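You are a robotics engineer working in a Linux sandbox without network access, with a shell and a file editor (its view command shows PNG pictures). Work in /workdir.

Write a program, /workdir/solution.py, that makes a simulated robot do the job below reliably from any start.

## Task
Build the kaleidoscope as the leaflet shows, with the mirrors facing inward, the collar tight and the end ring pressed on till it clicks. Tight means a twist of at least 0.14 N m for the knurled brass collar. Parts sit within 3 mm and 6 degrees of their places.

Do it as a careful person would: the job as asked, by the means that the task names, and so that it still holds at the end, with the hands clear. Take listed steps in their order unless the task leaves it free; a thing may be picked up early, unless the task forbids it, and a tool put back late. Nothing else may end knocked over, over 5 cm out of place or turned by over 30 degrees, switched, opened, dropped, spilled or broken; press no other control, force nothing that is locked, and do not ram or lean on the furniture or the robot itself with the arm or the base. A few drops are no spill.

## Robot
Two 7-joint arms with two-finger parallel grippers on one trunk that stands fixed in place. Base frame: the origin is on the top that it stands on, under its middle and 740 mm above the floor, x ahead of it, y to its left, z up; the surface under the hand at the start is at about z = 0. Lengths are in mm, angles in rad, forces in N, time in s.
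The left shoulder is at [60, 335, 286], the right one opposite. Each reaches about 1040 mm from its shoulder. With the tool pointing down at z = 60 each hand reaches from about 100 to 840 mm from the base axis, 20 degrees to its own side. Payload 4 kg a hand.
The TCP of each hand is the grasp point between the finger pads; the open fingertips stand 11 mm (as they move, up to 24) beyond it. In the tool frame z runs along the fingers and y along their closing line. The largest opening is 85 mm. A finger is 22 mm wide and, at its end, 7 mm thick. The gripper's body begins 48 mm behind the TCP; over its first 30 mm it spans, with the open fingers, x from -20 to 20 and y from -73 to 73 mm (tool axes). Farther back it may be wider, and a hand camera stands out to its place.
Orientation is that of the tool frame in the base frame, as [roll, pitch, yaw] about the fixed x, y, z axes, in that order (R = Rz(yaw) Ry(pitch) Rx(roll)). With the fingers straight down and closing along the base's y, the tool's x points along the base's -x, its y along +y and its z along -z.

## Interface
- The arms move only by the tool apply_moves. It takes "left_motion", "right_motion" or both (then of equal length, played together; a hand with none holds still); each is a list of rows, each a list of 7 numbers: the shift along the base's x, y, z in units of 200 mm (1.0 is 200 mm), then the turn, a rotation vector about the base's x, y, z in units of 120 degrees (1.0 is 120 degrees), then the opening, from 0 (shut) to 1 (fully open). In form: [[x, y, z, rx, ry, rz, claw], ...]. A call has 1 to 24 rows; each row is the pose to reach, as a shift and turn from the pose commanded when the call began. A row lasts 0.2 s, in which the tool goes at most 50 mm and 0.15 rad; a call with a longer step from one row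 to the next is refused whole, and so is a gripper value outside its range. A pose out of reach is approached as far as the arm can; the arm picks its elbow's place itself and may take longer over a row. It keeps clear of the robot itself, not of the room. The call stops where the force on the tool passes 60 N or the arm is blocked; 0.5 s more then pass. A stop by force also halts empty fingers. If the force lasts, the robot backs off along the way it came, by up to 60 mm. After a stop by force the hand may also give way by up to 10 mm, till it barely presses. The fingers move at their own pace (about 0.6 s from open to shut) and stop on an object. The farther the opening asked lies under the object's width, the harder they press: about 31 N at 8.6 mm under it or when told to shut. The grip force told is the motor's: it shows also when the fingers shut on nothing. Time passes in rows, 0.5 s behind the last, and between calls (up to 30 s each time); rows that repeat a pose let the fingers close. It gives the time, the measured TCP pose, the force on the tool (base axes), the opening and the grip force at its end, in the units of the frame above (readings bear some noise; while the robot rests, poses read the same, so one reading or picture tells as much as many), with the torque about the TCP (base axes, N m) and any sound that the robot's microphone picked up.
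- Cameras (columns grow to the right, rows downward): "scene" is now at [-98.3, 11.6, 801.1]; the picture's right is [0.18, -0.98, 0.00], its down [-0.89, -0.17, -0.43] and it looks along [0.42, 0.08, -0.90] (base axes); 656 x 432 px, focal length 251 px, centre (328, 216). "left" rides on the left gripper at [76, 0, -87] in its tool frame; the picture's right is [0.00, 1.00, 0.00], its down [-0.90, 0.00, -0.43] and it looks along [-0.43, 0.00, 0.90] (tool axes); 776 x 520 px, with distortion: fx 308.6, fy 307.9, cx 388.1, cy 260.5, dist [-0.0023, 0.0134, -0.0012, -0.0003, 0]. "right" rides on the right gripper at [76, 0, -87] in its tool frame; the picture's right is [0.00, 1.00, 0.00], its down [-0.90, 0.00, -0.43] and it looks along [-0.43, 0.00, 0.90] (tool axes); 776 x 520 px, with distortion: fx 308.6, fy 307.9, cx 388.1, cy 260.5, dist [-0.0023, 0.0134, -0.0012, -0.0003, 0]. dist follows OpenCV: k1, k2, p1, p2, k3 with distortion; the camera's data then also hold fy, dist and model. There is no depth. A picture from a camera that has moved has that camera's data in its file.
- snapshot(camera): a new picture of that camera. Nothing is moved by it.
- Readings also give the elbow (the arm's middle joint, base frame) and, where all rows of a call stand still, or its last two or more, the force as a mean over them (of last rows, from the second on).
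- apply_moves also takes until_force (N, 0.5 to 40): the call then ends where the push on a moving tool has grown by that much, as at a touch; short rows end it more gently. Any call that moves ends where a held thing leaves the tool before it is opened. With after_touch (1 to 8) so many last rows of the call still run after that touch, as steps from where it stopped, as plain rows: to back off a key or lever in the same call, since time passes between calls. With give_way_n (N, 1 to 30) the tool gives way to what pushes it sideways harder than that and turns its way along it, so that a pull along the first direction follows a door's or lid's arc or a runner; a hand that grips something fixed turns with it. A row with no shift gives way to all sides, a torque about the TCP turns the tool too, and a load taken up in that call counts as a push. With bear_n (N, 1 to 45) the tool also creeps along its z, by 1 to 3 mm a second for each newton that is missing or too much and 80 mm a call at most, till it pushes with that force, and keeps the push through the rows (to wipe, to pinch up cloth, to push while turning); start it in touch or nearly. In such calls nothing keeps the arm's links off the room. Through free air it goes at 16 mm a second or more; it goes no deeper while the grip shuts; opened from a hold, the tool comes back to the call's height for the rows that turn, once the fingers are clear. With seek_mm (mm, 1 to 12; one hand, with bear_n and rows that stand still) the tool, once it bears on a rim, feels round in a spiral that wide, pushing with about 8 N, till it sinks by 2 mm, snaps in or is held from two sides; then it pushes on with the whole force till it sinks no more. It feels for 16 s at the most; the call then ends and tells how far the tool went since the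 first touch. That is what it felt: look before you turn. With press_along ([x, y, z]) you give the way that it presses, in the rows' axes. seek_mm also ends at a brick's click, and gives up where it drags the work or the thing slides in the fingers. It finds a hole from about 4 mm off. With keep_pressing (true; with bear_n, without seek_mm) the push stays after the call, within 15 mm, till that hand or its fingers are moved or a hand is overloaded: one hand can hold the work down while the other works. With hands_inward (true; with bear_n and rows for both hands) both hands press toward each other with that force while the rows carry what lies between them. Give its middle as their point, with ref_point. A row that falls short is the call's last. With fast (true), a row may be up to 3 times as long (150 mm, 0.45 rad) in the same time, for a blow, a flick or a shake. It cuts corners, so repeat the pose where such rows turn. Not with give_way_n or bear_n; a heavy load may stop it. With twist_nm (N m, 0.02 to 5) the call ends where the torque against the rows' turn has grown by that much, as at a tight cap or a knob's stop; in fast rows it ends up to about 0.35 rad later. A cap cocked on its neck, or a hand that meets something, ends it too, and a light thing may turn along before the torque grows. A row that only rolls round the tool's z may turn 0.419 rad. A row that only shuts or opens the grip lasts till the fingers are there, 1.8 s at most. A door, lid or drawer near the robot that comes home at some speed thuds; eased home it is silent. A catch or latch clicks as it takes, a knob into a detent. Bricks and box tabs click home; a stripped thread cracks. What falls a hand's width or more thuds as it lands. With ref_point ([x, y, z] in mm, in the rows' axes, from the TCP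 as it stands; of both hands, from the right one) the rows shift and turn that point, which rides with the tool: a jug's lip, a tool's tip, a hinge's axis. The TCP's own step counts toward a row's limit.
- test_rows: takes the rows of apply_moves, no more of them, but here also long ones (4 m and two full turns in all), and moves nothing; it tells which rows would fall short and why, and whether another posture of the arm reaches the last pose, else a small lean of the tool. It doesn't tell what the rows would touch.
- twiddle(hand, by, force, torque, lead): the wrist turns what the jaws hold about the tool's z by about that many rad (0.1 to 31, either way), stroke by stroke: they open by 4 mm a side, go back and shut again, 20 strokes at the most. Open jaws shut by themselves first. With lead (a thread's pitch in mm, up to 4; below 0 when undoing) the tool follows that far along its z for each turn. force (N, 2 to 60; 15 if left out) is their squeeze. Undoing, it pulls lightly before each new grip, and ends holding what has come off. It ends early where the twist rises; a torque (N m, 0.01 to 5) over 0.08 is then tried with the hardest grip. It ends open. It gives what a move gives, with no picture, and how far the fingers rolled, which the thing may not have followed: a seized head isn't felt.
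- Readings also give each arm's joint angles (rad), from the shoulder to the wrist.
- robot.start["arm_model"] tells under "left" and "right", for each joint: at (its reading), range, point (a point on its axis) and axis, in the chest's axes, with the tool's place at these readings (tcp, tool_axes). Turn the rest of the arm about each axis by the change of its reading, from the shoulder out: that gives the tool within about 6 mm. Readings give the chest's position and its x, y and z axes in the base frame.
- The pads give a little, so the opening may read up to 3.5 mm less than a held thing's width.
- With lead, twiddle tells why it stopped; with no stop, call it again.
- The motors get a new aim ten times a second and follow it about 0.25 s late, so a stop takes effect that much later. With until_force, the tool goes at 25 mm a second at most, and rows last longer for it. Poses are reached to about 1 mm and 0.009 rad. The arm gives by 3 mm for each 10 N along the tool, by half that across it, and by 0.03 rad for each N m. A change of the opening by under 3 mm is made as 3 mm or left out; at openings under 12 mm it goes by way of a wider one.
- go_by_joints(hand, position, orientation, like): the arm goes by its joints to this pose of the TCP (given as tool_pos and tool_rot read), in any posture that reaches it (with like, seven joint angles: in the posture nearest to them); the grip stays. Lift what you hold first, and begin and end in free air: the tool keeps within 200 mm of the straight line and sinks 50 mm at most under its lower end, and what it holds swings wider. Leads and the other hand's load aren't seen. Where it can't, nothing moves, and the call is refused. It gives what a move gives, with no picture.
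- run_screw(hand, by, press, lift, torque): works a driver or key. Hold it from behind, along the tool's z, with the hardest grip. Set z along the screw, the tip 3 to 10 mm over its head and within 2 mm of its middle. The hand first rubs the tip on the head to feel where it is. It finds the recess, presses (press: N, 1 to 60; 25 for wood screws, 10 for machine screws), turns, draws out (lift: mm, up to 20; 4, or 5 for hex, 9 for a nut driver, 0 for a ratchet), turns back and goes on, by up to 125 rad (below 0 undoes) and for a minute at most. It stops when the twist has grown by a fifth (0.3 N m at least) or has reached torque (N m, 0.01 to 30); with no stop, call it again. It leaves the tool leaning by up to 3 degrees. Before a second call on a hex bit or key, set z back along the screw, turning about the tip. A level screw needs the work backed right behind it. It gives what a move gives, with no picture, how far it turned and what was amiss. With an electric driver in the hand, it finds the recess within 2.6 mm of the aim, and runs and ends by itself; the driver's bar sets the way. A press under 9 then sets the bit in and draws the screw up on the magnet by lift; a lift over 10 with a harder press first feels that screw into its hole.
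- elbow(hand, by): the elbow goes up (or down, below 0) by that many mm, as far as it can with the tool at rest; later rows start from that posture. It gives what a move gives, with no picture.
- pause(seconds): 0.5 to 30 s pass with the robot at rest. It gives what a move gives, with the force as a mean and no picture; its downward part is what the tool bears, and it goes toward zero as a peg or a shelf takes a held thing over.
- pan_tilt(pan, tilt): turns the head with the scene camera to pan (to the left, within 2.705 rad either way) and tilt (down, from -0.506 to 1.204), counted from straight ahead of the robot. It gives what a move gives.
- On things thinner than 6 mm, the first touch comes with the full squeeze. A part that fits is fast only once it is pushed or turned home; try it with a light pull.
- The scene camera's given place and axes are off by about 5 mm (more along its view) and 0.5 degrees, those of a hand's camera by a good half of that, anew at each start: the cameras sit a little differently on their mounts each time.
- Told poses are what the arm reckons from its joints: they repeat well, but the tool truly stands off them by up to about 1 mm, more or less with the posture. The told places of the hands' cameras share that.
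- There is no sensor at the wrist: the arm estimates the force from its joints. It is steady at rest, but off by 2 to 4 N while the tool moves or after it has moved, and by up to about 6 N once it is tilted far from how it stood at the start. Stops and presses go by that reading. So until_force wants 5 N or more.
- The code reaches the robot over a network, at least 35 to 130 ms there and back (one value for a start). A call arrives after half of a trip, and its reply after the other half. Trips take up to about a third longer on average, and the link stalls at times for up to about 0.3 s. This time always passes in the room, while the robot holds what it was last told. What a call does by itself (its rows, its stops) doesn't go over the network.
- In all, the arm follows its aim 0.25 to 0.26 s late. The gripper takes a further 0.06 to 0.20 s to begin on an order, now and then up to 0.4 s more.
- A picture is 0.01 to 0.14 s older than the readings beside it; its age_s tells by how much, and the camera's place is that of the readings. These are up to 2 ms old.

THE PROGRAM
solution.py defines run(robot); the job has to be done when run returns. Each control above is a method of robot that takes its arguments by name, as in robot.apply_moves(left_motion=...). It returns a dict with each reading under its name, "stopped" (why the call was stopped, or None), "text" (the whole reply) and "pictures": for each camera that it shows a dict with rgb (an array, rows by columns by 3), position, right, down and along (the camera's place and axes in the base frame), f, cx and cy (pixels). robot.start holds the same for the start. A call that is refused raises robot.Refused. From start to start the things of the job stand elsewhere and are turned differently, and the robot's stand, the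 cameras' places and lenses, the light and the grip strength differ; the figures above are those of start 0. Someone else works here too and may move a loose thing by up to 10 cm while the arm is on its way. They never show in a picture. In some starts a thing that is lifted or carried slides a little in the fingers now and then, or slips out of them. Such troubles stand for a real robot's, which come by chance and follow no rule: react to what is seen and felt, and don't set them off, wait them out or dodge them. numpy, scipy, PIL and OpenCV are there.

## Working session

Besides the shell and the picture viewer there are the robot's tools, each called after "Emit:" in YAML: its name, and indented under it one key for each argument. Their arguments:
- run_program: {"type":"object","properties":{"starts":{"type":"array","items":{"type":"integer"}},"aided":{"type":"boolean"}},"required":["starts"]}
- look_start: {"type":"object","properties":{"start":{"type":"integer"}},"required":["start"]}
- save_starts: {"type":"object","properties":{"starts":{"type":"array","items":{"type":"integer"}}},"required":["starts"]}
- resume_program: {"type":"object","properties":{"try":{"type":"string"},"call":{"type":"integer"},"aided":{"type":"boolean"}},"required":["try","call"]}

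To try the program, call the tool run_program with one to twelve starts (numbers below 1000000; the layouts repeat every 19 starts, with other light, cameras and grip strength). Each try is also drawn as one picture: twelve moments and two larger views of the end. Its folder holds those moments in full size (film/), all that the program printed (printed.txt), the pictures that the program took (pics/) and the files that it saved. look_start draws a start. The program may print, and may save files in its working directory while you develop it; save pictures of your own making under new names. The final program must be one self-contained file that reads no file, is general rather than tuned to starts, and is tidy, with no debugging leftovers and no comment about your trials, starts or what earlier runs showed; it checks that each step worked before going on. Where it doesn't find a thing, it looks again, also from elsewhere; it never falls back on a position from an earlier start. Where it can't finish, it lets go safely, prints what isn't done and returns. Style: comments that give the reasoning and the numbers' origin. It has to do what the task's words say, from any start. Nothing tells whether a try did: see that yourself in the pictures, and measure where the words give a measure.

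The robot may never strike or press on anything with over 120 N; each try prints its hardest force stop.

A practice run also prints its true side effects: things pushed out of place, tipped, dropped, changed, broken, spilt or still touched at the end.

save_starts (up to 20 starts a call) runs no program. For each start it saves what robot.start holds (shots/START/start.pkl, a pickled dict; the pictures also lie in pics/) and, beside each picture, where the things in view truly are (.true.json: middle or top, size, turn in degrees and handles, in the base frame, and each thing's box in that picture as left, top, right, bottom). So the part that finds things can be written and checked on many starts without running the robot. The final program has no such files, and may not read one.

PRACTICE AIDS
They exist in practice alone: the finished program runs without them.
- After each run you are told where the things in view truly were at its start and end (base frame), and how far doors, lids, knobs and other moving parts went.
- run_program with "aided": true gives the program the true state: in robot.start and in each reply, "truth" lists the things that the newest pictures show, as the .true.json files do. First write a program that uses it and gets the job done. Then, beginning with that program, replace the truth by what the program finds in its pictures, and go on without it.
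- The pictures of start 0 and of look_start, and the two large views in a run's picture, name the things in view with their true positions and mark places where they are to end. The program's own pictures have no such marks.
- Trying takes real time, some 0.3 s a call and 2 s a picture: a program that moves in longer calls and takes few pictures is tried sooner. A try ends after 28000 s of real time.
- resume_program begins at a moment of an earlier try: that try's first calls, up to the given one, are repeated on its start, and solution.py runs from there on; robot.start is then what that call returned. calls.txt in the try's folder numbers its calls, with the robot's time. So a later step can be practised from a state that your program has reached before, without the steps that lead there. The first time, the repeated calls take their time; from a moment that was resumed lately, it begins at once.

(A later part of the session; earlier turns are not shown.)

```bash
cd /workdir; ls; ls src dev; wc -l src/*.py; cat dev/build.sh; cat src/00_head.py src/05_parts.py src/10_view.py
```

```text
dev
pics
runs
shots
solution.py
src
start0
t1.py
t2.py
t3.py
dev:
boards.json
build.sh
cover.py
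dbg.py
entry.py
fake.py
fake_moved.py
lib0.py
lib1.py
lib2.py
load.py
mont.py
plot.py
prof.py
sub.py
summ.py
t_board.py
t_dish.py
t_dish2.py
t_foot.py
t_held.py
t_m.py
t_plan.py
t_probe.py
t_seat.py
t_spot.py
t_v.py
vis.py
x_drop.py
x_dropround.py

src:
00_head.py
05_parts.py
10_view.py
20_board.py
30_arm.py
40_space.py
50_fit.py
55_spot.py
60_job.py
95_dev.py
   45 src/00_head.py
   49 src/05_parts.py
   59 src/10_view.py
   46 src/20_board.py
  277 src/30_arm.py
  187 src/40_space.py
   95 src/50_fit.py
  150 src/55_spot.py
  513 src/60_job.py
  111 src/95_dev.py
 1532 total
#!/bin/sh
# build.sh [final | STATE.pkl [extra.py]]
cd /workdir
if [ "$1" = final ]; then cat src/[0-8]*.py > solution.py; else cat src/[0-9]*.py > solution.py
  if [ -n "$1" ] && [ "$1" != - ]; then python3 -c "import sys;print('RESUME =',open(sys.argv[1],'rb').read())" $1 >> solution.py; fi
  if [ -n "$2" ]; then cat $2 >> solution.py; fi
fi
python3 -m py_compile solution.py && wc -l solution.py; rm -rf __pycache__
from itertools import product
from typing import NamedTuple

import cv2
import numpy as np
from scipy.ndimage import gaussian_filter1d
from scipy.optimize import least_squares
from scipy.spatial.transform import Rotation

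UP = np.array([0.0, 0.0, 1.0])
BOARD_TOP = 20.0
BOARD_X, BOARD_Y = (-60.0, 130.0), (-280.0, 280.0)
RIM_Z, RIM_R = 142.0, 21.35
SLOT_RADIUS = 11.3
MIRROR_LENGTH, MIRROR_HALF, MIRROR_TOP = 122.0, 14.0, 142.0
RACK_X, RACK_YS, RACK_TOP = -25.0, (105.0, 170.0, 235.0), 50.0
POST_RADIUS = 13.0
SLOT_AIM = 11.6
MIRROR_SEATED, MIRROR_GRIP = 154.0, 20.0
PITCH, TIGHT = 1.5, 0.3
HOVER = 45.0
SLIDE = 10.0
SHOULDER = 56.0
CAMERA = np.array([76.0, 0.0, -87.0])


def unit(degrees):
    """The level unit vector at this azimuth."""
    a = np.radians(degrees)
    return np.stack([np.cos(a), np.sin(a), 0 * a], -1)


def turn(degrees):
    """The rotation about the vertical by this angle."""
    c, s = np.cos(np.radians(degrees)), np.sin(np.radians(degrees))
    return np.array([[c, -s, 0], [s, c, 0], [0, 0, 1.0]])


def wrap(degrees):
    return (degrees + 180) % 360 - 180


def azimuth(v):
    return np.degrees(np.arctan2(v[1], v[0]))


class Edge(NamedTuple):
    """A circular edge of a round thing."""
    radius: float
    height: float  # over the thing's bottom
    arc: str = "all"  # or only the "near" or "far" half, where it is the thing's silhouette
    sense: tuple = None  # colour weights that rise outward across it; None: any change of colour
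    bore: float = None  # for the end of a bore, its other end's height: it shows only through that end


class Part(NamedTuple):
    """A round part of the kit. Sizes are measured on the parts; places are in the board's frame."""
    name: str
    width: float
    height: float
    home: tuple  # where the board presents it: the first place to look
    marks: tuple  # rings (from radius, to radius, shade) that tell it from above
    edges: tuple  # its outline on the board and in the hand
    pinch: float  # height at which the pads hold it
    depth: float  # how far the fingertips' lowest corner reaches below that
    landing: float  # height of its bottom over the table when it meets the barrel's stack
    seat: float  # the same when it is fully home
    seated: tuple  # its outline there


BRASS = (1, 0.6, -0.6)
GREEN = (-1, 1.5, -0.5)
LIGHTER, DARKER = (0.6, 0.6, 0.6), (-0.6, -0.6, -0.6)
RIM = (Edge(RIM_R, 0, "all", BRASS),)
# The dish is as dark as the mat, so there only its glass floor, seen through its bore, shows where it is.
WINDOW = (Edge(18.8, 14.2, "near", DARKER, 2.3), Edge(18.8, 2.3, "far", DARKER, 14.2))

COLLAR = Part("collar", 56, 30, (80, 170, 20), ((0, 11, "dark"), (19, 25, "brass"), (19, 25, "brass")),
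              (Edge(16.8, 22.5, "all", BRASS), Edge(28.1, 0.9, "near", (-1, -0.3, 1.3))),
              16, 10, 139.5, 135.0, (Edge(16.8, 22.5, "all", (1, 0, -1)),))
CLEAR = Part("clear pane", 44, 3, (-20, -115, 38), ((15, 21, "glass"), (15, 21, "glass"), (26, 31, "not glass")),
             (Edge(22, 2.9, "far", (0, -1, 0)), Edge(22, 0.4, "near", (0, -1, 0))),
             1.5, 3.0, 166.5, 157.3, (Edge(22.2, 2.2, "all", (0.5, -1, -0.5)), Edge(17, 0, "all", (1, 0, -1))))
DISH = Part("chip dish", 50.5, 16.4, (-20, -210, 20), ((0, 12, "chips"), (20, 24, "dark"), (20, 24, "grey")),
            WINDOW, 11, 4.5, 160.5, 160.5, WINDOW + (Edge(25.2, 16.4, "far", LIGHTER),))
FROSTED = Part("frosted pane", 44, 4, (70, -115, 38), ((0, 19, "white"), (0, 19, "white"), (27, 32, "not white")),
               (Edge(22.1, 3.2, "far", DARKER), Edge(22.1, 0.1, "near", DARKER)),
               2, 3.2, 178.2, 175.0, (Edge(21.7, 4.1, "all", DARKER),))
RING = Part("end ring", 57, 23.4, (70, -210, 20), ((0, 10, "not red"), (20, 27, "red"), (20, 27, "red")),
            (Edge(28.7, 23.3, "far", (-1.5, 1.5, 0)), Edge(28.8, 0, "near", (-1.5, 1.5, 0)),
             Edge(17.9, 23.3, "all", (1.5, -0.7, 0))),
            16, 9, 161.3, 160.0,
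            (Edge(18, 23.4, "near", DARKER), Edge(18, 20.7, "far", DARKER), Edge(28.6, 23.4, "far", (-1, 2, 0))))
ROUND_PARTS = (COLLAR, CLEAR, DISH, FROSTED, RING)

class View:
    """A picture with its camera. `mount` corrects the told camera pose (shift, turn; camera axes)."""

    def __init__(self, picture, mount=np.zeros(6)):
        self.rgb = picture["rgb"].astype(np.float32)
        # The told axes are rounded, so take the nearest true rotation.
        u, _, vt = np.linalg.svd(np.array([picture[k] for k in ("right", "down", "along")], float).T)
        self.told = np.array(picture["position"], float), u @ vt
        self.focal = np.array([picture["f"], picture.get("fy", picture["f"])], float)
        self.centre = np.array([picture["cx"], picture["cy"]], float)
        self.dist = np.array(picture.get("dist", [0] * 5), float)
        self.remount(mount)

    def remount(self, mount):
        place, axes = self.told
        self.place = place + axes @ mount[:3]
        self.axes = axes @ Rotation.from_rotvec(mount[3:]).as_matrix()
        return self

    def rays(self, points):
        """Directions to these points in the camera's axes; they do not depend on a later remount."""
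        return (points - self.place) @ self.axes

    def on_level(self, rays, z):
        d = rays @ self.axes.T
        return self.place + d * ((z - self.place[2]) / d[..., 2:])

    def pixels(self, points):
        d = self.rays(np.asarray(points, float))
        depth = np.maximum(d[..., 2], 1e-3)
        x, y = np.clip(d[..., 0] / depth, -3, 3), np.clip(d[..., 1] / depth, -3, 3)
        k1, k2, p1, p2, k3 = self.dist
        r = x * x + y * y
        gain = 1 + np.minimum(r, 3) * (k1 + np.minimum(r, 3) * (k2 + k3 * np.minimum(r, 3)))
        x, y = x * gain + 2 * p1 * x * y + p2 * (r + 2 * x * x), y * gain + p1 * (r + 2 * y * y) + 2 * p2 * x * y
        return np.stack([x, y], -1) * self.focal + self.centre

    def shows(self, points):
        uv = self.pixels(points)
        return ((uv >= 2) & (uv <= np.array(self.rgb.shape[1::-1]) - 3)).all(-1)

    def colours(self, points):
        """The colours at a 2-D array of base-frame points."""
        uv = self.pixels(points).astype(np.float32)
        return np.maximum(cv2.remap(self.rgb, uv[..., 0], uv[..., 1], cv2.INTER_CUBIC,
                                    borderMode=cv2.BORDER_REPLICATE), 0)


def logs(colours):
    """Log colours: light and colour cast become offsets. The 8 keeps the grain of dark pixels small."""
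    return np.log(colours + 8)


def level_grid(centre, yaw, xs, ys, z):
    """Points [i, j] at xs[i], ys[j] in axes turned by yaw about `centre`, at height z."""
    return (np.array([centre[0], centre[1], z])
            + xs[:, None, None] * unit(yaw) + ys[None, :, None] * unit(yaw + 90))
```

```bash
cd /workdir; cat src/20_board.py src/30_arm.py
```

```text
def board_outline():
    """Points along the board's edge with their outward normals, in the board's frame."""
    (x0, x1), (y0, y1) = BOARD_X, BOARD_Y
    sides = [((x, y, BOARD_TOP), (n, 0, 0)) for x, n in ((x0, -1), (x1, 1)) for y in np.arange(y0 + 10, y1, 10)]
    ends = [((x, y, BOARD_TOP), (0, n, 0)) for y, n in ((y0, -1), (y1, 1)) for x in np.arange(x0 + 10, x1, 10)]
    return np.array(sides + ends, float).transpose(1, 0, 2)


def warmth(colours):
    """High on the bright yellow wood, low on the dark grey mat."""
    return logs(colours) @ np.array([1.5, 0.0, -1.0], np.float32)


def find_board(view):
    """Barrel place, board yaw and a score (0..2) from a picture of the whole table.

    Every place and yaw is scored by the mat-to-wood step along the board's outline, plus the red of
    a barrel standing at that place, which also tells the board's two ends apart.
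    """
    cell = 5.0
    span = np.arange(-1100, 1101, cell)
    yaws = np.arange(0, 360, 2.0)
    flat = level_grid((0, 0), 0, span, span, BOARD_TOP)
    wood = np.where(view.shows(flat), warmth(view.colours(flat)), np.nan).astype(np.float32)
    red = 0
    for z in (65, 85, 105, 125):
        axis = flat + (z - BOARD_TOP) * UP
        red = red + np.clip(logs(view.colours(axis)) @ [1, -1.5, 0.5] - 0.2, 0, 0.5) * view.shows(axis) / 2
    red = cv2.GaussianBlur(red.astype(np.float32), (0, 0), 2)
    cells = np.argwhere(red > 0.3)
    if not len(cells):
        return None, None, 0.0
    cells = cells[np.argsort(-red[tuple(cells.T)])[:1500]]
    points, normals = board_outline()[:, ::2, :2]
    wood = np.pad(wood, 70, constant_values=np.nan)
    best = (None, None, 0.0)
    for yaw in yaws:
        inner, outer = (np.round((points + d * normals) @ turn(yaw)[:2, :2].T / cell).astype(int) + 70
                        + cells[:, None] for d in (-9, 9))
        step = wood[outer[..., 0], outer[..., 1]] - wood[inner[..., 0], inner[..., 1]]
        score = np.clip(np.nan_to_num(step) / 0.5, -0.5, 1).mean(1) * 1.5 + red[tuple(cells.T)] * 0.5
        k = np.argmax(score)
        if score[k] > best[2]:
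            best = (span[cells[k]], yaw, score[k])
    return best

class Trouble(Exception):
    """The job cannot go on; the text says why."""


class Miss(Trouble):
    """One attempt at a part failed and the hand is empty; the step may start over."""


class Slip(Miss):
    """The thing has left the fingers on the way."""


def tool_axes(az, tilt=0.0):
    """Tool pointing down, its camera looking along azimuth `az`; `tilt` leans the wrist to the camera's side."""
    c, s = np.cos(np.radians(tilt)), np.sin(np.radians(tilt))
    return turn(az) @ np.array([[-c, 0, s], [0, 1, 0], [-s, 0, -c]])


def viewpoint(target, az, tilt, ahead, left, below):
    """The tool pose from which the camera has `target` so far ahead (along az), to its left and below it."""
    camera = target - ahead * unit(az) - left * unit(az + 90) + below * UP
    return camera - tool_axes(az, tilt) @ CAMERA, az, tilt


def moved(pose, shift):
    return pose[0] + shift, pose[1], pose[2]


def fingertip(opening):
    """How far the fingertips stand beyond the TCP: the pads swing on 57 mm links (11 mm open, 24 shut)."""
    return np.sqrt(57.1 ** 2 - (opening / 2 - 5) ** 2) - 32.5


def hand_balls(opening):
    """Balls (x, y, z, radius; tool axes) that cover fingers, knuckles, body, wrist and cameras."""
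    tip, half = fingertip(opening), opening / 2
    side = [(x, half + 4, tip - back, 5) for x in (-7, 7) for back in (5, 17, 29)]
    side += [(0, half + 14, tip - 45, 14), (0, half / 2 + 32, -42, 16), (0, 45 + half / 5, -62, 20), (55, 30, -162, 22)]
    middle = [(0, 0, -82, 38), (0, 0, -120, 42), (52, 0, -120, 22), (80, 0, -100, 24), (55, 0, -165, 24)]
    middle += [(0, 0, z, 45) for z in (-170, -215, -260, -310)]
    return np.array(side + [(x, -y, z, r) for x, y, z, r in side] + middle, float)


class Arm:
    """One arm: its readings, its reach, and moves given as absolute poses."""

    def __init__(self, rig, name):
        self.rig, self.name = rig, name
        self.mount = None
        self.load = np.zeros((0, 4))  # balls that cover what is in the fingers, in tool axes
        self.opening = min(85.0, self.width)
        self.random = np.random.default_rng(0)
        model = rig.robot.start["arm_model"][name]
        chest = np.array(rig.reply["chest position"], float)
        joints = chest + np.array(model["point"]) @ np.array(rig.reply["chest axes"])
        tcp = chest + np.array(model["tcp"]) @ np.array(rig.reply["chest axes"])
        self.shoulder = np.array([*joints[0, :2], joints[1, 2]])
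        self.upper, self.fore, self.hand = np.linalg.norm(np.diff([*joints[1::2], tcp], axis=0), axis=1)
        # The elbow's limit sets how near the wrist can come to the shoulder.
        self.nearest = np.sqrt(self.upper ** 2 + self.fore ** 2
                               + 2 * self.upper * self.fore * np.cos(model["range"][3][1]))
        self.wrist_limit, self.roll_limit = (np.degrees(model["range"][j][1]) for j in (5, 6))
        # The arms are mirror images, so their joints count opposite ways.
        self.foot_sign = np.sign(model["axis"][0][2])
        self.roll_sign = np.sign(np.dot(model["axis"][6], np.cross(*self.axes[:, :2].T)))

    def read(self, what):
        return np.array(self.rig.reply[f"{self.name}_{what}"], float)

    @property
    def place(self):
        return self.read("tool_pos")

    @property
    def axes(self):
        return Rotation.from_euler("xyz", self.read("tool_rot")).as_matrix()

    @property
    def width(self):
        return float(self.read("grip_width"))

    @property
    def az(self):
        return azimuth(self.axes[:, 1]) - 90

    @property
    def tilt(self):
        return np.degrees(np.arcsin(np.clip(-self.axes[2, 0], -1, 1)))

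    @property
    def pose(self):
        return self.place, self.az, self.tilt

    def girth(self, place):
        """How far from the foot's axis the robot keeps a hand at `place`: more along the shoulder's hinge."""
        off = np.radians(azimuth(place - self.shoulder)) - self.foot_sign * self.read("joint angles")[0]
        return SHOULDER + 10 * np.sin(off) ** 2

    def wrist(self, place, az, tilt):
        return place - self.hand * tool_axes(az, tilt)[:, 2]

    def heading(self, place, az, tilt):
        """The azimuth from the arm's foot to its wrist."""
        return azimuth(self.wrist(place, az, tilt) - self.shoulder)

    def roll(self, place, az, tilt):
        """The last joint's angle with the elbow upright: 0 when the camera looks back at the arm's foot."""
        return wrap(az - self.heading(place, az, tilt) - 180)

    def elbow_circle(self, wrist):
        """Middle of the circle on which the elbow can lie, and its upward and sideways radii."""
        line = wrist - self.shoulder
        d = np.linalg.norm(line)
        out = (self.upper ** 2 - self.fore ** 2 + d * d) / (2 * d)
        up = UP - line * line[2] / d ** 2
        up *= np.sqrt(max(self.upper ** 2 - out ** 2, 1)) / np.linalg.norm(up)
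        return self.shoulder + line * out / d, up, np.cross(line / d, up)

    @property
    def swivel(self):
        """How far the elbow now leans from upright (rad); ordinary moves about keep this angle."""
        middle, up, side = self.elbow_circle(self.wrist(*self.pose))
        elbow = self.read("elbow") - middle
        return np.arctan2(elbow @ side, elbow @ up)

    def reach(self, place, az, tilt):
        """The margin to the joints' limits at this pose, scaled to count like a gap in mm."""
        wrist = self.wrist(place, az, tilt)
        line = wrist - self.shoulder
        d = np.linalg.norm(line)
        middle, up, _ = self.elbow_circle(wrist)
        forearm = wrist - middle - up
        bend = np.degrees(np.arccos(forearm @ tool_axes(az, tilt)[:, 2] / np.linalg.norm(forearm)))
        # A wrist right over the foot is singular, so it stays 100 mm away from the foot's axis.
        return min(2.5 * (d - self.nearest), 1.5 * (self.upper + self.fore - 3 - d), np.linalg.norm(line[:2]) - 100,
                   2 * (self.wrist_limit - bend))

    def balls(self, pose, opening, swivel):
        """Balls that cover the hand, and balls that cover the forearm and upper arm, at this pose."""
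        place, az, tilt = pose
        hand = np.vstack([hand_balls(opening), self.load])
        hand[:, :3] = place + hand[:, :3] @ tool_axes(az, tilt).T
        wrist = self.wrist(*pose)
        middle, up, side = self.elbow_circle(wrist)
        elbow = middle + up * np.cos(swivel) + side * np.sin(swivel)
        share = np.linspace(0, 1, 7)[1:, None]
        links = np.vstack([wrist + share * (elbow - wrist), elbow + share * (self.shoulder - elbow)])
        return hand, np.c_[links, np.full(len(links), 50.0)]

    def rows(self, steps, **options):
        """One call; each step is (shift in mm, turn in rad) from the pose now commanded."""
        motion = [[*map(float, np.divide(shift, 200)), *map(float, np.divide(spin, np.radians(120))),
                   min(1.0, self.opening / 85)] for shift, spin in steps]
        reply = self.rig.call("apply_moves", **{f"{self.name}_motion": motion}, **options)
        # Fingers that were told to shut close fully once the part is gone; the thinnest part reads 2.6 mm.
        if len(self.load) and (self.width < 1.2 or abs(self.width - self.held_width) > 4):
            self.let_go(self.held_width + 10)
            raise Slip("it slipped out of the fingers")
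        return reply

    def shift(self, shift, stride=30.0, **options):
        n = int(np.clip(np.ceil(np.linalg.norm(shift) / stride), 1, 24))
        return self.rows([(np.multiply(shift, i / n), np.zeros(3)) for i in range(1, n + 1)], **options)

    def feel(self, shift, stride=1.0, force=5.0):
        """Moves till the push has grown by `force`; tells whether it touched.

        The stop comes 0.25 s late, so the stride (mm a row) sets how much harder it pushes: 4 N for each mm.
        """
        return self.shift(shift, stride, until_force=force)["stopped"] is not None

    def grip(self, opening):
        self.opening = opening
        self.rows([(np.zeros(3), np.zeros(3))])

    def hold(self, load):
        self.load, self.held_width = load, self.width

    def let_go(self, opening):
        self.load = self.load[:0]
        self.grip(opening)

    def path(self, stops, density=1):
        """Poses through these stops, `density` to a row, never rolling through the last joint's limit."""
        poses = [self.pose]
        joints = np.degrees(self.read("joint angles"))
        # With the wrist bent the other way, the last joint reads half a turn off.
        true_roll = -self.roll_sign * joints[6] if joints[5] > 0 else self.roll(*self.pose)
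        roll = true_roll + wrap(self.roll(*self.pose) - true_roll)
        for place, az, tilt in stops:
            place0, az0, tilt0 = poses[-1]
            swing = wrap(self.heading(place, az, tilt) - self.heading(*poses[-1]))
            spin = self.roll(place, az, tilt) - roll + swing
            roll = self.roll(place, az, tilt)
            # A row may hold 50 mm and 0.15 rad; 42 mm and 7.5 degrees leave room for the landing error.
            n = density * int(np.ceil(max(np.linalg.norm(place - place0) / 42, np.hypot(spin, tilt - tilt0) / 7.5) - 0.02))
            poses += [(place0 + (place - place0) * i / n, az0 + spin * i / n, tilt0 + (tilt - tilt0) * i / n)
                      for i in range(1, n + 1)]
        return poses[1:]

    def arc(self, swing, radius, z):
        """Stops, 30 degrees apart at most, that swing the hand round the arm's foot at this radius and height."""
        place, az, tilt = self.pose
        heading = azimuth(place - self.shoulder)
        return [(np.array([*(self.shoulder + radius * unit(heading + s))[:2], z]), az + s, tilt)
                for s in np.linspace(0, swing, int(abs(swing) // 30) + 2)]

    def follow(self, poses):
        """Moves through these poses in free air."""
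        for first in range(0, len(poses), 22):
            place, axes = self.place, self.axes
            steps = [(p - place, Rotation.from_matrix(tool_axes(az, tilt) @ axes.T).as_rotvec())
                     for p, az, tilt in poses[first:first + 22]]
            stopped = self.rows(steps)["stopped"]
            if stopped:
                raise Trouble(stopped)

    def go(self, *stops):
        self.follow(self.path(stops))

    def where(self, point):
        """Base-frame place of a point given in tool axes."""
        return self.place + self.axes @ point

    # A move lands up to 0.5 mm and 4 mrad off at random on each axis that it moves, and the readings show
    # by how much. So fine positioning approaches the goal anew until one landing is good enough.

    def level(self, az, tilt, tolerance=0.005):
        done, goals = np.zeros(3), []
        for _ in range(10):
            error = Rotation.from_matrix(tool_axes(az, tilt) @ self.axes.T).as_rotvec()
            wrong = np.abs(error) >= tolerance
            if not wrong.any():
                return
            goals.append(done + error)
            spin = (np.mean(goals, 0) - done) * wrong
            spin *= min(1, 0.1 / max(np.linalg.norm(spin), 1e-9))
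            detour = self.random.choice([-1, 1], 3) * self.random.uniform(0.012, 0.025, 3) * wrong
            done += spin
            self.rows([(np.zeros(3), s) for s in (spin + detour, spin, spin)])

    def settle(self, point, goal, tolerance):
        """Brings `point` (tool axes) to `goal`, within `tolerance` along each of the tool's axes."""
        done, goals = np.zeros(3), []
        for _ in range(25):
            error = goal - self.where(point)
            if (np.abs(error @ turn(self.az)) < tolerance).all():
                return
            goals.append(done + error)
            shift = np.mean(goals, 0) - done
            detour = self.random.choice([-1, 1], 3) * self.random.uniform(1.2, 2.0, 3)
            detour[2] = abs(detour[2])
            if abs(error[2]) < tolerance[2]:
                shift[2] = detour[2] = 0
            done += shift
            self.rows([(s, np.zeros(3)) for s in (shift + detour, shift, shift)])

    def look(self):
        picture = self.rig.call("snapshot", camera=self.name)["pictures"][self.name]
        return View(picture) if self.mount is None else View(picture, self.mount)


class Rig:
    """The robot with its latest readings."""

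    def __init__(self, robot):
        self.robot, self.reply = robot, robot.start
        self.arms = [Arm(self, name) for name in ("left", "right")]

    def call(self, control, **arguments):
        reply = getattr(self.robot, control)(**arguments)
        self.reply = {**self.reply, **reply}
        return reply

    def other(self, arm):
        return self.arms[arm is self.arms[0]]
```

```bash
cd /workdir; cat src/40_space.py src/50_fit.py src/55_spot.py
```

```text
def gap_to_posts(balls, posts):
    """Smallest gap between balls (x, y, z, radius) and upright cylinders (x, y, radius, top) on the table."""
    posts = np.array(posts, float)
    out = np.linalg.norm(balls[:, None, :2] - posts[:, :2], axis=2) - posts[:, 2]
    over = balls[:, 2:3] - posts[:, 3]
    return np.min(np.hypot(np.maximum(out, 0), np.maximum(over, 0)) + np.minimum(np.maximum(out, over), 0) - balls[:, 3:])


def gap_between(balls, others):
    return np.min(np.linalg.norm(balls[:, None, :3] - others[:, :3], axis=2) - balls[:, 3:] - others[:, 3])


class Space:
    """What stands where, and moves that keep clear of it. The robot itself does not know the room."""

    ENOUGH = 25.0  # a gap beyond this is no better: it covers the errors of the ball model

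    def __init__(self, rig, origin, yaw):
        self.rig = rig
        self.origin, self.yaw = np.array([*origin[:2], 0.0]), yaw
        # Things on the board as upright cylinders: x, y, radius, top.
        self.posts = {"socket": (0, 0, 50, 50), "barrel": (0, 0, 29, RIM_Z)}
        for y in RACK_YS:
            self.posts["rack", y] = (RACK_X, y, 25, RACK_TOP)
            self.posts["mirror", y] = (RACK_X, y, MIRROR_HALF, MIRROR_TOP)
        for part in ROUND_PARTS:
            self.note(part, self.to_base(*part.home))
            if part.home[2] > BOARD_TOP:
                self.posts["post", part.name] = (*part.home[:2], POST_RADIUS, part.home[2])
        # The head's pole leans back from the base origin to the scene camera.
        head = np.array(rig.robot.start["pictures"]["scene"]["position"], float)
        pole = np.linspace(0, 1, 20)[:, None] * [-100, 0, head[2]]
        self.pole = np.c_[pole, np.where(pole[:, 2] < 100, 50, 30)]

    def to_base(self, x, y, z):
        return self.origin + turn(self.yaw) @ [x, y, z]

    def to_board(self, point):
        return (point - self.origin) @ turn(self.yaw)

    def note(self, part, bottom):
        self.posts[part.name] = (*self.to_board(bottom)[:2], part.width / 2, bottom[2] + part.height)

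    def gaps(self, arm, pose, opening, swivel=0.0, at=(), alone=False):
        """Gaps to each kind of obstacle, the other arm last. `at` names the things the fingers are to work on."""
        hand, links = arm.balls(pose, opening, swivel)
        both = np.vstack([hand, links])
        other = self.rig.other(arm)
        local = np.c_[self.to_board(both[:, :3]), both[:, 3]]
        x, y, z, r = local.T
        # The robot keeps its hands off its shoulders as if they were open and rounder, with a margin of its own.
        bulk = np.vstack([hand_balls(85), [0, 0, -88, 60]])
        bulk[:, :3] = pose[0] + bulk[:, :3] @ tool_axes(*pose[1:]).T
        return np.array([
            arm.reach(*pose),
            gap_to_posts(local, [post for name, post in self.posts.items() if name not in at]),
            # A part may lie where it has not been seen, so all but the fingers stay 30 mm over the board.
            np.min((z - r)[r > 5 * bool(at)]) - (BOARD_TOP + 10),
            # The leaflet leans back by 30 degrees, 265 mm high, from just behind the board.
            np.min(np.maximum((BOARD_X[1] + 20 - x) * 0.866 + z * 0.5, z - 265) - r),
            # The table stands in a corner; the wall behind the leaflet has shelves from 655 mm up.
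            np.min(np.min([495 - x, y + 845, np.hypot(np.maximum(275 - x, 0), np.maximum(655 - z, 0))], 0) - r),
            gap_between(both, self.pole),
            3 * gap_to_posts(bulk, [(*a.shoulder[:2], radius, a.shoulder[2] + 50) for a, radius in
                                    ((arm, SHOULDER + 2), (other, SHOULDER + 1 if alone else other.girth(pose[0])))]),
            gap_between(both, np.vstack(other.balls(other.pose, other.opening, other.swivel))[:-1]),
        ])

    def strain(self, arm, poses, opening, at=(), alone=False):
        """How awkward these poses are: 0 with ample room all round, infinite where one is impossible.

        With `alone` the other arm is taken to have left.
        """
        rolls = np.array([arm.roll(*pose) for pose in poses])
        spare = arm.roll_limit - np.abs(rolls).max()  # degrees, counted like a gap
        if min(spare, *(arm.reach(*pose) for pose in poses)) < 2:
            return np.inf
        gaps = np.min([self.gaps(arm, pose, opening, 0.0, at, alone) for pose in poses], 0)
        # The other arm can be sent away, so it never costs more than a gap of 5 mm would.
        gaps = np.array([spare, *gaps[:-1], self.ENOUGH if alone else max(gaps[-1], 5)])
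        if gaps.min() < 2:
            return np.inf
        # Of equally roomy poses the best takes the least turning of wrist and foot. The foot counts double:
        # the robot turns it only in part, and lets the elbow fall to one side instead.
        turning = abs(rolls[0] - arm.roll(*arm.pose)) + 2 * abs(wrap(arm.heading(*poses[0]) - arm.heading(*arm.pose)))
        return np.sum(np.maximum(self.ENOUGH - gaps, 0) ** 2) / 10 + 0.05 * turning

    @staticmethod
    def routes(arm, goal):
        """Lists of stops to the goal, the simplest first: straight, over an arch, round the foot, then at random."""
        (p0, az0, tilt0), (p1, az1, tilt1) = arm.pose, goal

        def by_way_of(a, b):
            """The hand turns between the two points, at the first or at the second."""
            yield [(a, az0, tilt0), (b, az1, tilt1), goal]
            yield [(a, az0, tilt0), (a, az1, tilt1), (b, az1, tilt1), goal]
            yield [(a, az0, tilt0), (b, az0, tilt0), (b, az1, tilt1), goal]

        yield [goal]
        for shares, z in product(((0, 1), (0.35, 1), (0, 0.65), (0.35, 0.65)), sorted({max(p0[2], p1[2], z) for z in (0, 240, 305)})):
            yield from by_way_of(*(np.array([*(p0 + share * (p1 - p0))[:2], z]) for share in shares))
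        arc = arm.arc(wrap(azimuth(p1 - arm.shoulder) - azimuth(p0 - arm.shoulder)), 280, max(p0[2], p1[2], 240))
        yield arc + [goal]
        yield arc + [(arc[-1][0], az1, tilt1), goal]
        for _ in range(200):
            yield from by_way_of(*(np.array([*arm.random.normal(p[:2], 60), arm.random.uniform(p[2], max(p[2], 305))])
                                   for p in (p0, p1)))

    def plan(self, arm, goal):
        """(smallest gap, poses) of a good way to the goal. Coming no nearer to a thing than at its ends costs nothing."""
        swivel = arm.swivel
        ends = np.minimum(*(self.gaps(arm, pose, arm.opening, swivel) for pose in (arm.pose, goal)))
        best_gap, best = -np.inf, None
        for tried, stops in enumerate(self.routes(arm, goal)):
            least = self.ENOUGH
            for pose in arm.path(stops, 2):
                gaps = self.gaps(arm, pose, arm.opening, swivel)
                least = gaps.min(initial=least, where=gaps < ends - 2)
                if least < best_gap + 2:
                    break
            else:
                best_gap, best = least, stops
            # The longer the search, the less room will do.
            if best_gap > self.ENOUGH - 5 - tried / 50:
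                break
        return best_gap, arm.path(best)

    def travel(self, arm, goal, onward=()):
        """Takes the hand to `goal` through free air. `onward` are poses that it will go to from there."""
        self.make_way(arm, [goal, *onward])
        for _ in range(4):
            # Goals are chosen for an upright elbow, so a leaning one is set up where the room allows it.
            if abs(arm.swivel) > 0.4 and self.gaps(arm, arm.pose, arm.opening)[3:5].min() > 10:
                self.rig.call("elbow", hand=arm.name, by=400)
            gap, poses = self.plan(arm, goal)
            if gap < 8 and self.make_way(arm, poses + list(onward)):
                gap, poses = self.plan(arm, goal)
            if gap > 2:
                arm.follow(poses)
                if np.linalg.norm(arm.place - goal[0]) < 6 and abs(wrap(arm.az - goal[1])) < 3:
                    return
            # The robot's own limits are only modelled here; from higher up there are other ways.
            arm.shift(np.clip(310 - arm.place[2], 0, 40) * UP)
        raise Trouble(f"the {arm.name} hand finds no free way")

    def stand_aside(self, arm):
        """Parks an arm whose foot is next to the barrel: the hand to one side, the shoulder's slim side to the barrel."""
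        facing = azimuth(self.origin - arm.shoulder)
        side = np.sign(wrap(azimuth(arm.shoulder) - facing))
        place = arm.shoulder * [1, 1, 0] + 280 * unit(facing + 85 * side) + np.clip(arm.place[2], 290, 340) * UP
        self.travel(arm, (place, facing + 85 * side + 180, 0))
        # The upper arm stands nearly upright here, so the foot can turn without the hand.
        foot, twist = arm.foot_sign * np.radians([facing + 15 * side, -70 * side])
        self.rig.call("go_by_joints", hand=arm.name, position=arm.place.tolist(), orientation=arm.read("tool_rot").tolist(),
                      like=[foot, -0.2, twist, 1.75, 0.0, 1.57, 0.0])

    def make_way(self, worker, poses, wanted=12.0):
        """Swings the other arm aside if it is nearer than `wanted` to the worker at these poses; tells if it did.

        It stays at its height: raising a resting arm can bring its forearm against the shelves.
        """
        arm = self.rig.other(worker)
        needed = np.vstack([np.vstack(worker.balls(pose, worker.opening, 0.0)) for pose in poses])
        swivel = arm.swivel

        def gaps(pose):
            # The lower half of the upper arm stays where it is, whichever way the arm swings.
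            return np.array([gap_between(ball[None], needed) for ball in np.vstack(arm.balls(pose, arm.opening, swivel))[:-3]])

        def crowding(pose):
            return np.sum(np.maximum(80 - gaps(pose), 0) ** 2) / 100

        if gaps(arm.pose).min() > wanted:
            return False
        arcs = [(swing, arm.arc(swing, radius, arm.place[2])) for swing in range(-105, 106, 15) for radius in (250, 330, 410)]
        now = crowding(arm.pose)
        for cost, _, arc in sorted((crowding(arc[-1]) + 0.5 * abs(swing), n, arc) for n, (swing, arc) in enumerate(arcs)):
            if cost > 0.8 * now:
                break
            path = arm.path(arc)
            room = np.array([self.gaps(arm, pose, arm.opening, swivel) for pose in [arm.pose] + path])
            if (room.min(0) > np.minimum(room[0] - 2, 15)).all():
                arm.follow(path)
                return True
        return False

def outline(edges, view, bottom):
    """For each edge of a thing standing at `bottom`: (points, outward normals, the edge)."""
    normals, arcs = unit(np.arange(0, 360, 5.0)), []
    for edge in edges:
        points = bottom + edge.height * UP + edge.radius * normals
        sight = view.place - points
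        facing = (normals * sight).sum(1) / np.linalg.norm(sight, axis=1)
        keep = {"all": facing < 2, "near": facing > 0.03, "far": facing < 0.02}[edge.arc]
        if edge.bore:
            passing = points - bottom + sight * (edge.bore - edge.height) / sight[:, 2:]
            # However flat the view, a sixth of the circle has to be found.
            off = np.linalg.norm(passing[:, :2], axis=1)
            keep &= off < max(edge.radius, np.percentile(off, 17))
        if keep.sum() > 2:
            arcs.append((points[keep], normals[keep], edge))
    return arcs


def contrast(change, sense):
    return np.linalg.norm(change, axis=-1) if sense is None else change @ np.array(sense, np.float32)


def find_edges(view, points, normals, span, sense):
    """For each point, how far along its normal (within span) the sharpest colour step lies, and its slope."""
    t = np.arange(-span - 0.5, span + 0.501, 0.1)
    profile = view.colours(points[:, None] + normals[:, None] * t[:, None])
    slope = contrast(gaussian_filter1d(profile, 3, axis=1, order=1, mode="nearest") * 10, sense)
    k, i = np.argmax(slope[:, 5:-5], 1) + 5, np.arange(len(points))
    a, b, c = slope[i, k - 1], slope[i, k], slope[i, k + 1]
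    peak = (b >= a) & (b >= c) & view.shows(points)
    return t[k] + 0.1 * np.clip(0.5 * (a - c) / np.minimum(a - 2 * b + c, -1e-6), -1, 1), b * peak


def best_shift(view, arcs, shifts):
    """(score, shift) at which the arcs lie best on colour steps. No single strong step counts for much."""
    scores = []
    for points, normals, edge in arcs:
        at = points[::2] + shifts[:, None]
        step = contrast(view.colours(at + 0.7 * normals[::2]) - view.colours(at - 0.7 * normals[::2]), edge.sense)
        scores.append(step / (np.abs(step) + 20))
    total = np.hstack(scores).mean(1)
    return total.max(), shifts[np.argmax(total)]


def robust_solve(design, values, weight, scale=0.2):
    """Least squares that lets go of outliers step by step; returns the solution and the residuals."""
    w = weight
    for s in (2, 1, 0.5, 0.3, scale, scale):
        x = np.linalg.lstsq(design * w[:, None], values * w, rcond=None)[0]
        residual = values - design @ x
        w = weight / np.sqrt(1 + (residual / s) ** 4)
    return x, residual


class Sighting(NamedTuple):
    bottom: np.ndarray  # middle of the thing's bottom
    quality: float  # share of its outline that was found where it belongs
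    growth: float  # how much larger its radii look than they are
    rays: np.ndarray  # camera rays to the outline points found
    circles: np.ndarray  # radius and height of the edge that each of them lies on


def fit_round(view, edges, guess, search=3.0):
    """Finds an upright round thing at a known height, within `search` mm of the guess."""
    bottom = np.array(guess, float)
    grid = np.arange(-search, search + 0.1, 0.5 if search < 12 else 1.0)
    arcs = outline(edges, view, bottom)
    bottom += best_shift(view, arcs, level_grid((0, 0), 0, grid, grid, 0).reshape(-1, 3))[1]
    for span in (1.2, 0.9):
        arcs = outline(edges, view, bottom)
        points, normals = (np.vstack([arc[k] for arc in arcs]) for k in (0, 1))
        offset, slope = np.hstack([find_edges(view, p, n, span, edge.sense) for p, n, edge in arcs])
        weight = np.clip(slope / 10 - 0.3, 0, 1)
        x, residual = robust_solve(np.c_[normals[:, :2], np.ones(len(points))], offset, weight)
        bottom[:2] += x[:2]
    good = (np.abs(residual) < 0.35) & (weight > 0.2)
    circles = np.array([edge[:2] for p, _, edge in arcs for _ in p])
    return Sighting(bottom, good.mean(), x[2], view.rays(points + normals * offset[:, None])[good], circles[good])


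def calibrate(views, sightings, bottom):
    """The camera's true mount, the thing's place and the fit's spread, from views of one round thing.

    The told mount is off by some 3 mm and 5 mrad, which is also the pull that holds the fit to it.
    """
    def misfit(x):
        errors = []
        for view, seen in zip(views, sightings):
            points = view.remount(x[:6]).on_level(seen.rays, bottom[2] + seen.circles[:, 1:])
            errors.append(np.linalg.norm(points[:, :2] - x[6:8], axis=1) - seen.circles[:, 0] - x[8])
        return np.concatenate(errors + [x[:3] / 3, x[3:6] / 0.005])

    x = least_squares(misfit, [0] * 6 + [*bottom[:2], 0], x_scale=[1] * 3 + [0.01] * 3 + [1] * 3).x
    return x[:6], np.array([*x[6:8], bottom[2]]), np.std(misfit(x)[:-6])

def ramp(x, low, high):
    return np.clip((x - low) / (high - low), 0, 1)


def mat_colour(view, space):
    """The colour of the board's grey mat in this picture: the reference for light and colour cast."""
    points = level_grid(space.origin, space.yaw, np.arange(-50, 121, 10.0), np.arange(-270, 271, 10.0), BOARD_TOP)
    colours = view.colours(points)[view.shows(points)]
    return np.median(colours if len(colours) > 30 else view.rgb.reshape(-1, 3), 0)


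def shades(colours, mat):
    """How much (0..1) each colour is of each shade that the parts have."""
    r, g, b = np.moveaxis(logs(colours * (mat.mean() / mat)) - logs(mat.mean()), -1, 0)
    light, vivid = (r + g + b) / 3, np.max([r, g, b], 0) - np.min([r, g, b], 0)
    named = {
        "brass": ramp((r + g) / 2 - b, 0.5, 0.85) * ramp(r - g, 0.7, 0.5),
        "red": ramp(r - np.maximum(g, b), 0.4, 0.7),
        "white": ramp(light, 0.45, 0.75) * ramp(vivid, 0.32, 0.2),
        "glass": ramp(g - r, 0.01, 0.07) * ramp(g - b, 0.0, 0.04) * ramp(light, -0.2, 0.1),
        "blue": ramp(b - r, 0.2, 0.45),
        "dark": ramp(light, -0.1, -0.4),
        "grey": ramp(vivid, 0.4, 0.2),
        "chips": ramp(vivid, 0.3, 0.6) * ramp(light, -0.2, 0.2),
    }
    return {**named, **{"not " + name: 1 - value for name, value in named.items()}}


def spot(view, part, space):
    """Finds a round part anywhere in this picture by its colours, then by its outline; None if it is not there.

    A part lies on its post, on the board or on the table in front of the leaflet; each has its height.
    """
    cell = 2.0
    xs, ys = np.arange(-200, 181, cell), np.arange(-420, 421, cell)
    x, y = np.meshgrid(xs, ys, indexing="ij")
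    on_board = (BOARD_X[0] < x) & (x < BOARD_X[1]) & (BOARD_Y[0] < y) & (y < BOARD_Y[1])
    levels = [(BOARD_TOP, on_board), (0.0, ~on_board & (x < 150))]
    if part.home[2] > BOARD_TOP:
        levels.append((part.home[2], np.hypot(x - part.home[0], y - part.home[1]) < POST_RADIUS))
    mat = mat_colour(view, space)
    radius = np.hypot(*np.meshgrid(*[np.arange(-32, 33, cell)] * 2))
    found = []
    for z, allowed in levels:
        grid = level_grid(space.origin, space.yaw, xs, ys, z + 0.85 * part.height)
        shade, shown, score = shades(view.colours(grid), mat), view.shows(grid), 1
        for inner, outer, name in part.marks:
            ring = ((inner <= radius) & (radius <= outer)).astype(np.float32)
            score = score * np.maximum(cv2.filter2D((shade[name] * shown).astype(np.float32), -1, ring / ring.sum()), 0)
        score = cv2.GaussianBlur(score, (0, 0), 1) ** (1 / len(part.marks)) * allowed
        for _ in range(3):
            best = np.unravel_index(np.argmax(score), score.shape)
            if score[best] < 0.4:
                break
            seen = fit_round(view, part.edges, [*grid[best][:2], z], search=6)
            found.append((seen.quality - 0.3 * abs(seen.growth), seen))
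            score[np.hypot(x - x[best], y - y[best]) < 25] = 0
    rank, seen = max(found, key=lambda f: f[0], default=(0, None))
    return seen if rank > 0.48 else None


def slot_direction(views, rim):
    """Azimuth (modulo 120) from the barrel's axis to a slot: dark slots in front of grey back walls."""
    along = np.arange(-12, 12.1, 1.5)[:, None]

    def walls(az, distance):
        normals = np.repeat(unit(az + np.array([0, 120, 240])), len(along), 0)
        return rim + distance * normals + np.tile(along, (3, 1)) * np.cross(UP, normals), normals

    def step(az):
        return sum(np.diff(logs(view.colours(np.stack([walls(az, d)[0] for d in (11.5, 14.7)]))), axis=0).mean()
                   for view in views)

    az = max(np.arange(0, 120, 2.0), key=step)
    for span in (1.2, 0.8):
        points, normals = walls(az, SLOT_RADIUS + 1.8)
        offset, slope = np.hstack([find_edges(view, points, normals, span, LIGHTER) for view in views])
        design = np.tile(np.c_[np.tile(along, (3, 1)), np.repeat(np.eye(3), len(along), 0)], (len(views), 1))
        x, _ = robust_solve(design, offset, np.clip(slope / np.percentile(slope, 70), 0, 1))
        az -= np.degrees(x[0])
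    return az


def line_end(view, corner, along, across, reach):
    """The end of a strip's green glass edge that runs `along` to about `corner`, or None.

    It is sought in the plane of `along` and `across`, within `reach` (mm) each way.
    """
    cell = 0.5
    steps, sides = np.arange(-reach[0] - 20, reach[0] + 5.1, cell), np.arange(-reach[1] - 3, reach[1] + 3.1, cell)
    grid = corner + steps[:, None, None] * along + sides[:, None] * across
    green = cv2.blur(contrast(view.colours(grid), GREEN), (3, 3)) * view.shows(grid)
    # Greener than 3 mm to either side, over the 20 mm before the end and not over the 5 mm after it.
    ridge = np.cumsum(np.clip(green[:, 6:-6] - np.maximum(green[:, :-12], green[:, 12:]), 0, 20), 0)
    score = (ridge[40:-10] - ridge[:-50]) / 40 - (ridge[50:] - ridge[40:-10]) / 10
    i, j = np.unravel_index(np.argmax(score), score.shape)
    if score[i, j] < 5:
        return None
    end, back = grid[i + 40, j + 6], np.arange(2, 18.0)
    for span in (1.2, 0.7):
        line = end - back[:, None] * along
        left, right = (find_edges(view, line + s * 1.4 * across, np.tile(s * across, (len(line), 1)), span, None)[0]
                       for s in (1, -1))
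        end = end + across * robust_solve(np.c_[back ** 0, back], (left - right) / 2, np.ones(len(line)))[0][0]
    for span, sense in ((2.0, np.negative(GREEN)), (0.9, None)):
        tip = end + np.linspace(-0.6, 0.6, 5)[:, None] * across
        end = end + along * np.mean(find_edges(view, tip, np.tile(along, (5, 1)), span, sense)[0])
    return end


def find_strip(view, guess, az, reach):
    """Middle of the top of an upright strip that runs along az, away from the camera; or None.

    Only its far end is used: at the near end the green top runs on into the green side.
    """
    end = line_end(view, guess + MIRROR_HALF * unit(az), unit(az), unit(az + 90), reach)
    return None if end is None else end - MIRROR_HALF * unit(az)


def shows_blue(view, top, az, mat):
    """Whether the face that this view shows of an upright strip is its blue back."""
    face = top + np.linspace(-8, 8, 5)[:, None, None] * unit(az) - np.linspace(20, 70, 8)[:, None] * UP
    return shades(view.colours(face), mat)["blue"].mean() > 0.5


def strip_in_hand(view, place, tool, top, tilt):
    """The middle of the held strip's foot (tool axes) and the tilt that sets it upright, or None.

    `top` (tool axes) and `tilt` tell how it was gripped.
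    The camera sees the strip edge-on, as a line from its far upper corner to its near lower corner.
    The upper one tells how far it has slid down, the lower one then how it hangs.
    """
    hang = tool_axes(0, tilt).T @ tool_axes(0)
    tool, top = tool @ hang, top @ hang
    x, y, z = tool.T
    upper = line_end(view, place + tool @ top - MIRROR_HALF * x, -x, y, (MIRROR_GRIP - 2, 1.5))
    if upper is None:
        return None
    eye, sight = (view.place - place) @ tool, (upper - view.place) @ tool
    top = np.array([top[0], 0, eye[2] + sight[2] * (top[0] - MIRROR_HALF - eye[0]) / sight[0]])
    lower = line_end(view, place + tool @ (top + [MIRROR_HALF, 0, MIRROR_LENGTH]), x, y, (25, 3))
    if lower is None:
        return None
    # The corner lies on its line of sight, as far from the top's middle as the strip's size says.
    sight = (lower - view.place) @ tool / np.linalg.norm(lower - view.place)
    out = (top - eye) @ sight
    corner = eye + sight * (out + np.sqrt(out ** 2 - np.sum((top - eye) ** 2) + MIRROR_LENGTH ** 2 + MIRROR_HALF ** 2))
    lean = np.arctan2(corner[0] - top[0], corner[2] - top[2]) - np.arctan2(MIRROR_HALF, MIRROR_LENGTH)
    return hang @ (corner - MIRROR_HALF * np.array([np.cos(lean), 0, -np.sin(lean)])), tilt + np.degrees(lean)
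```

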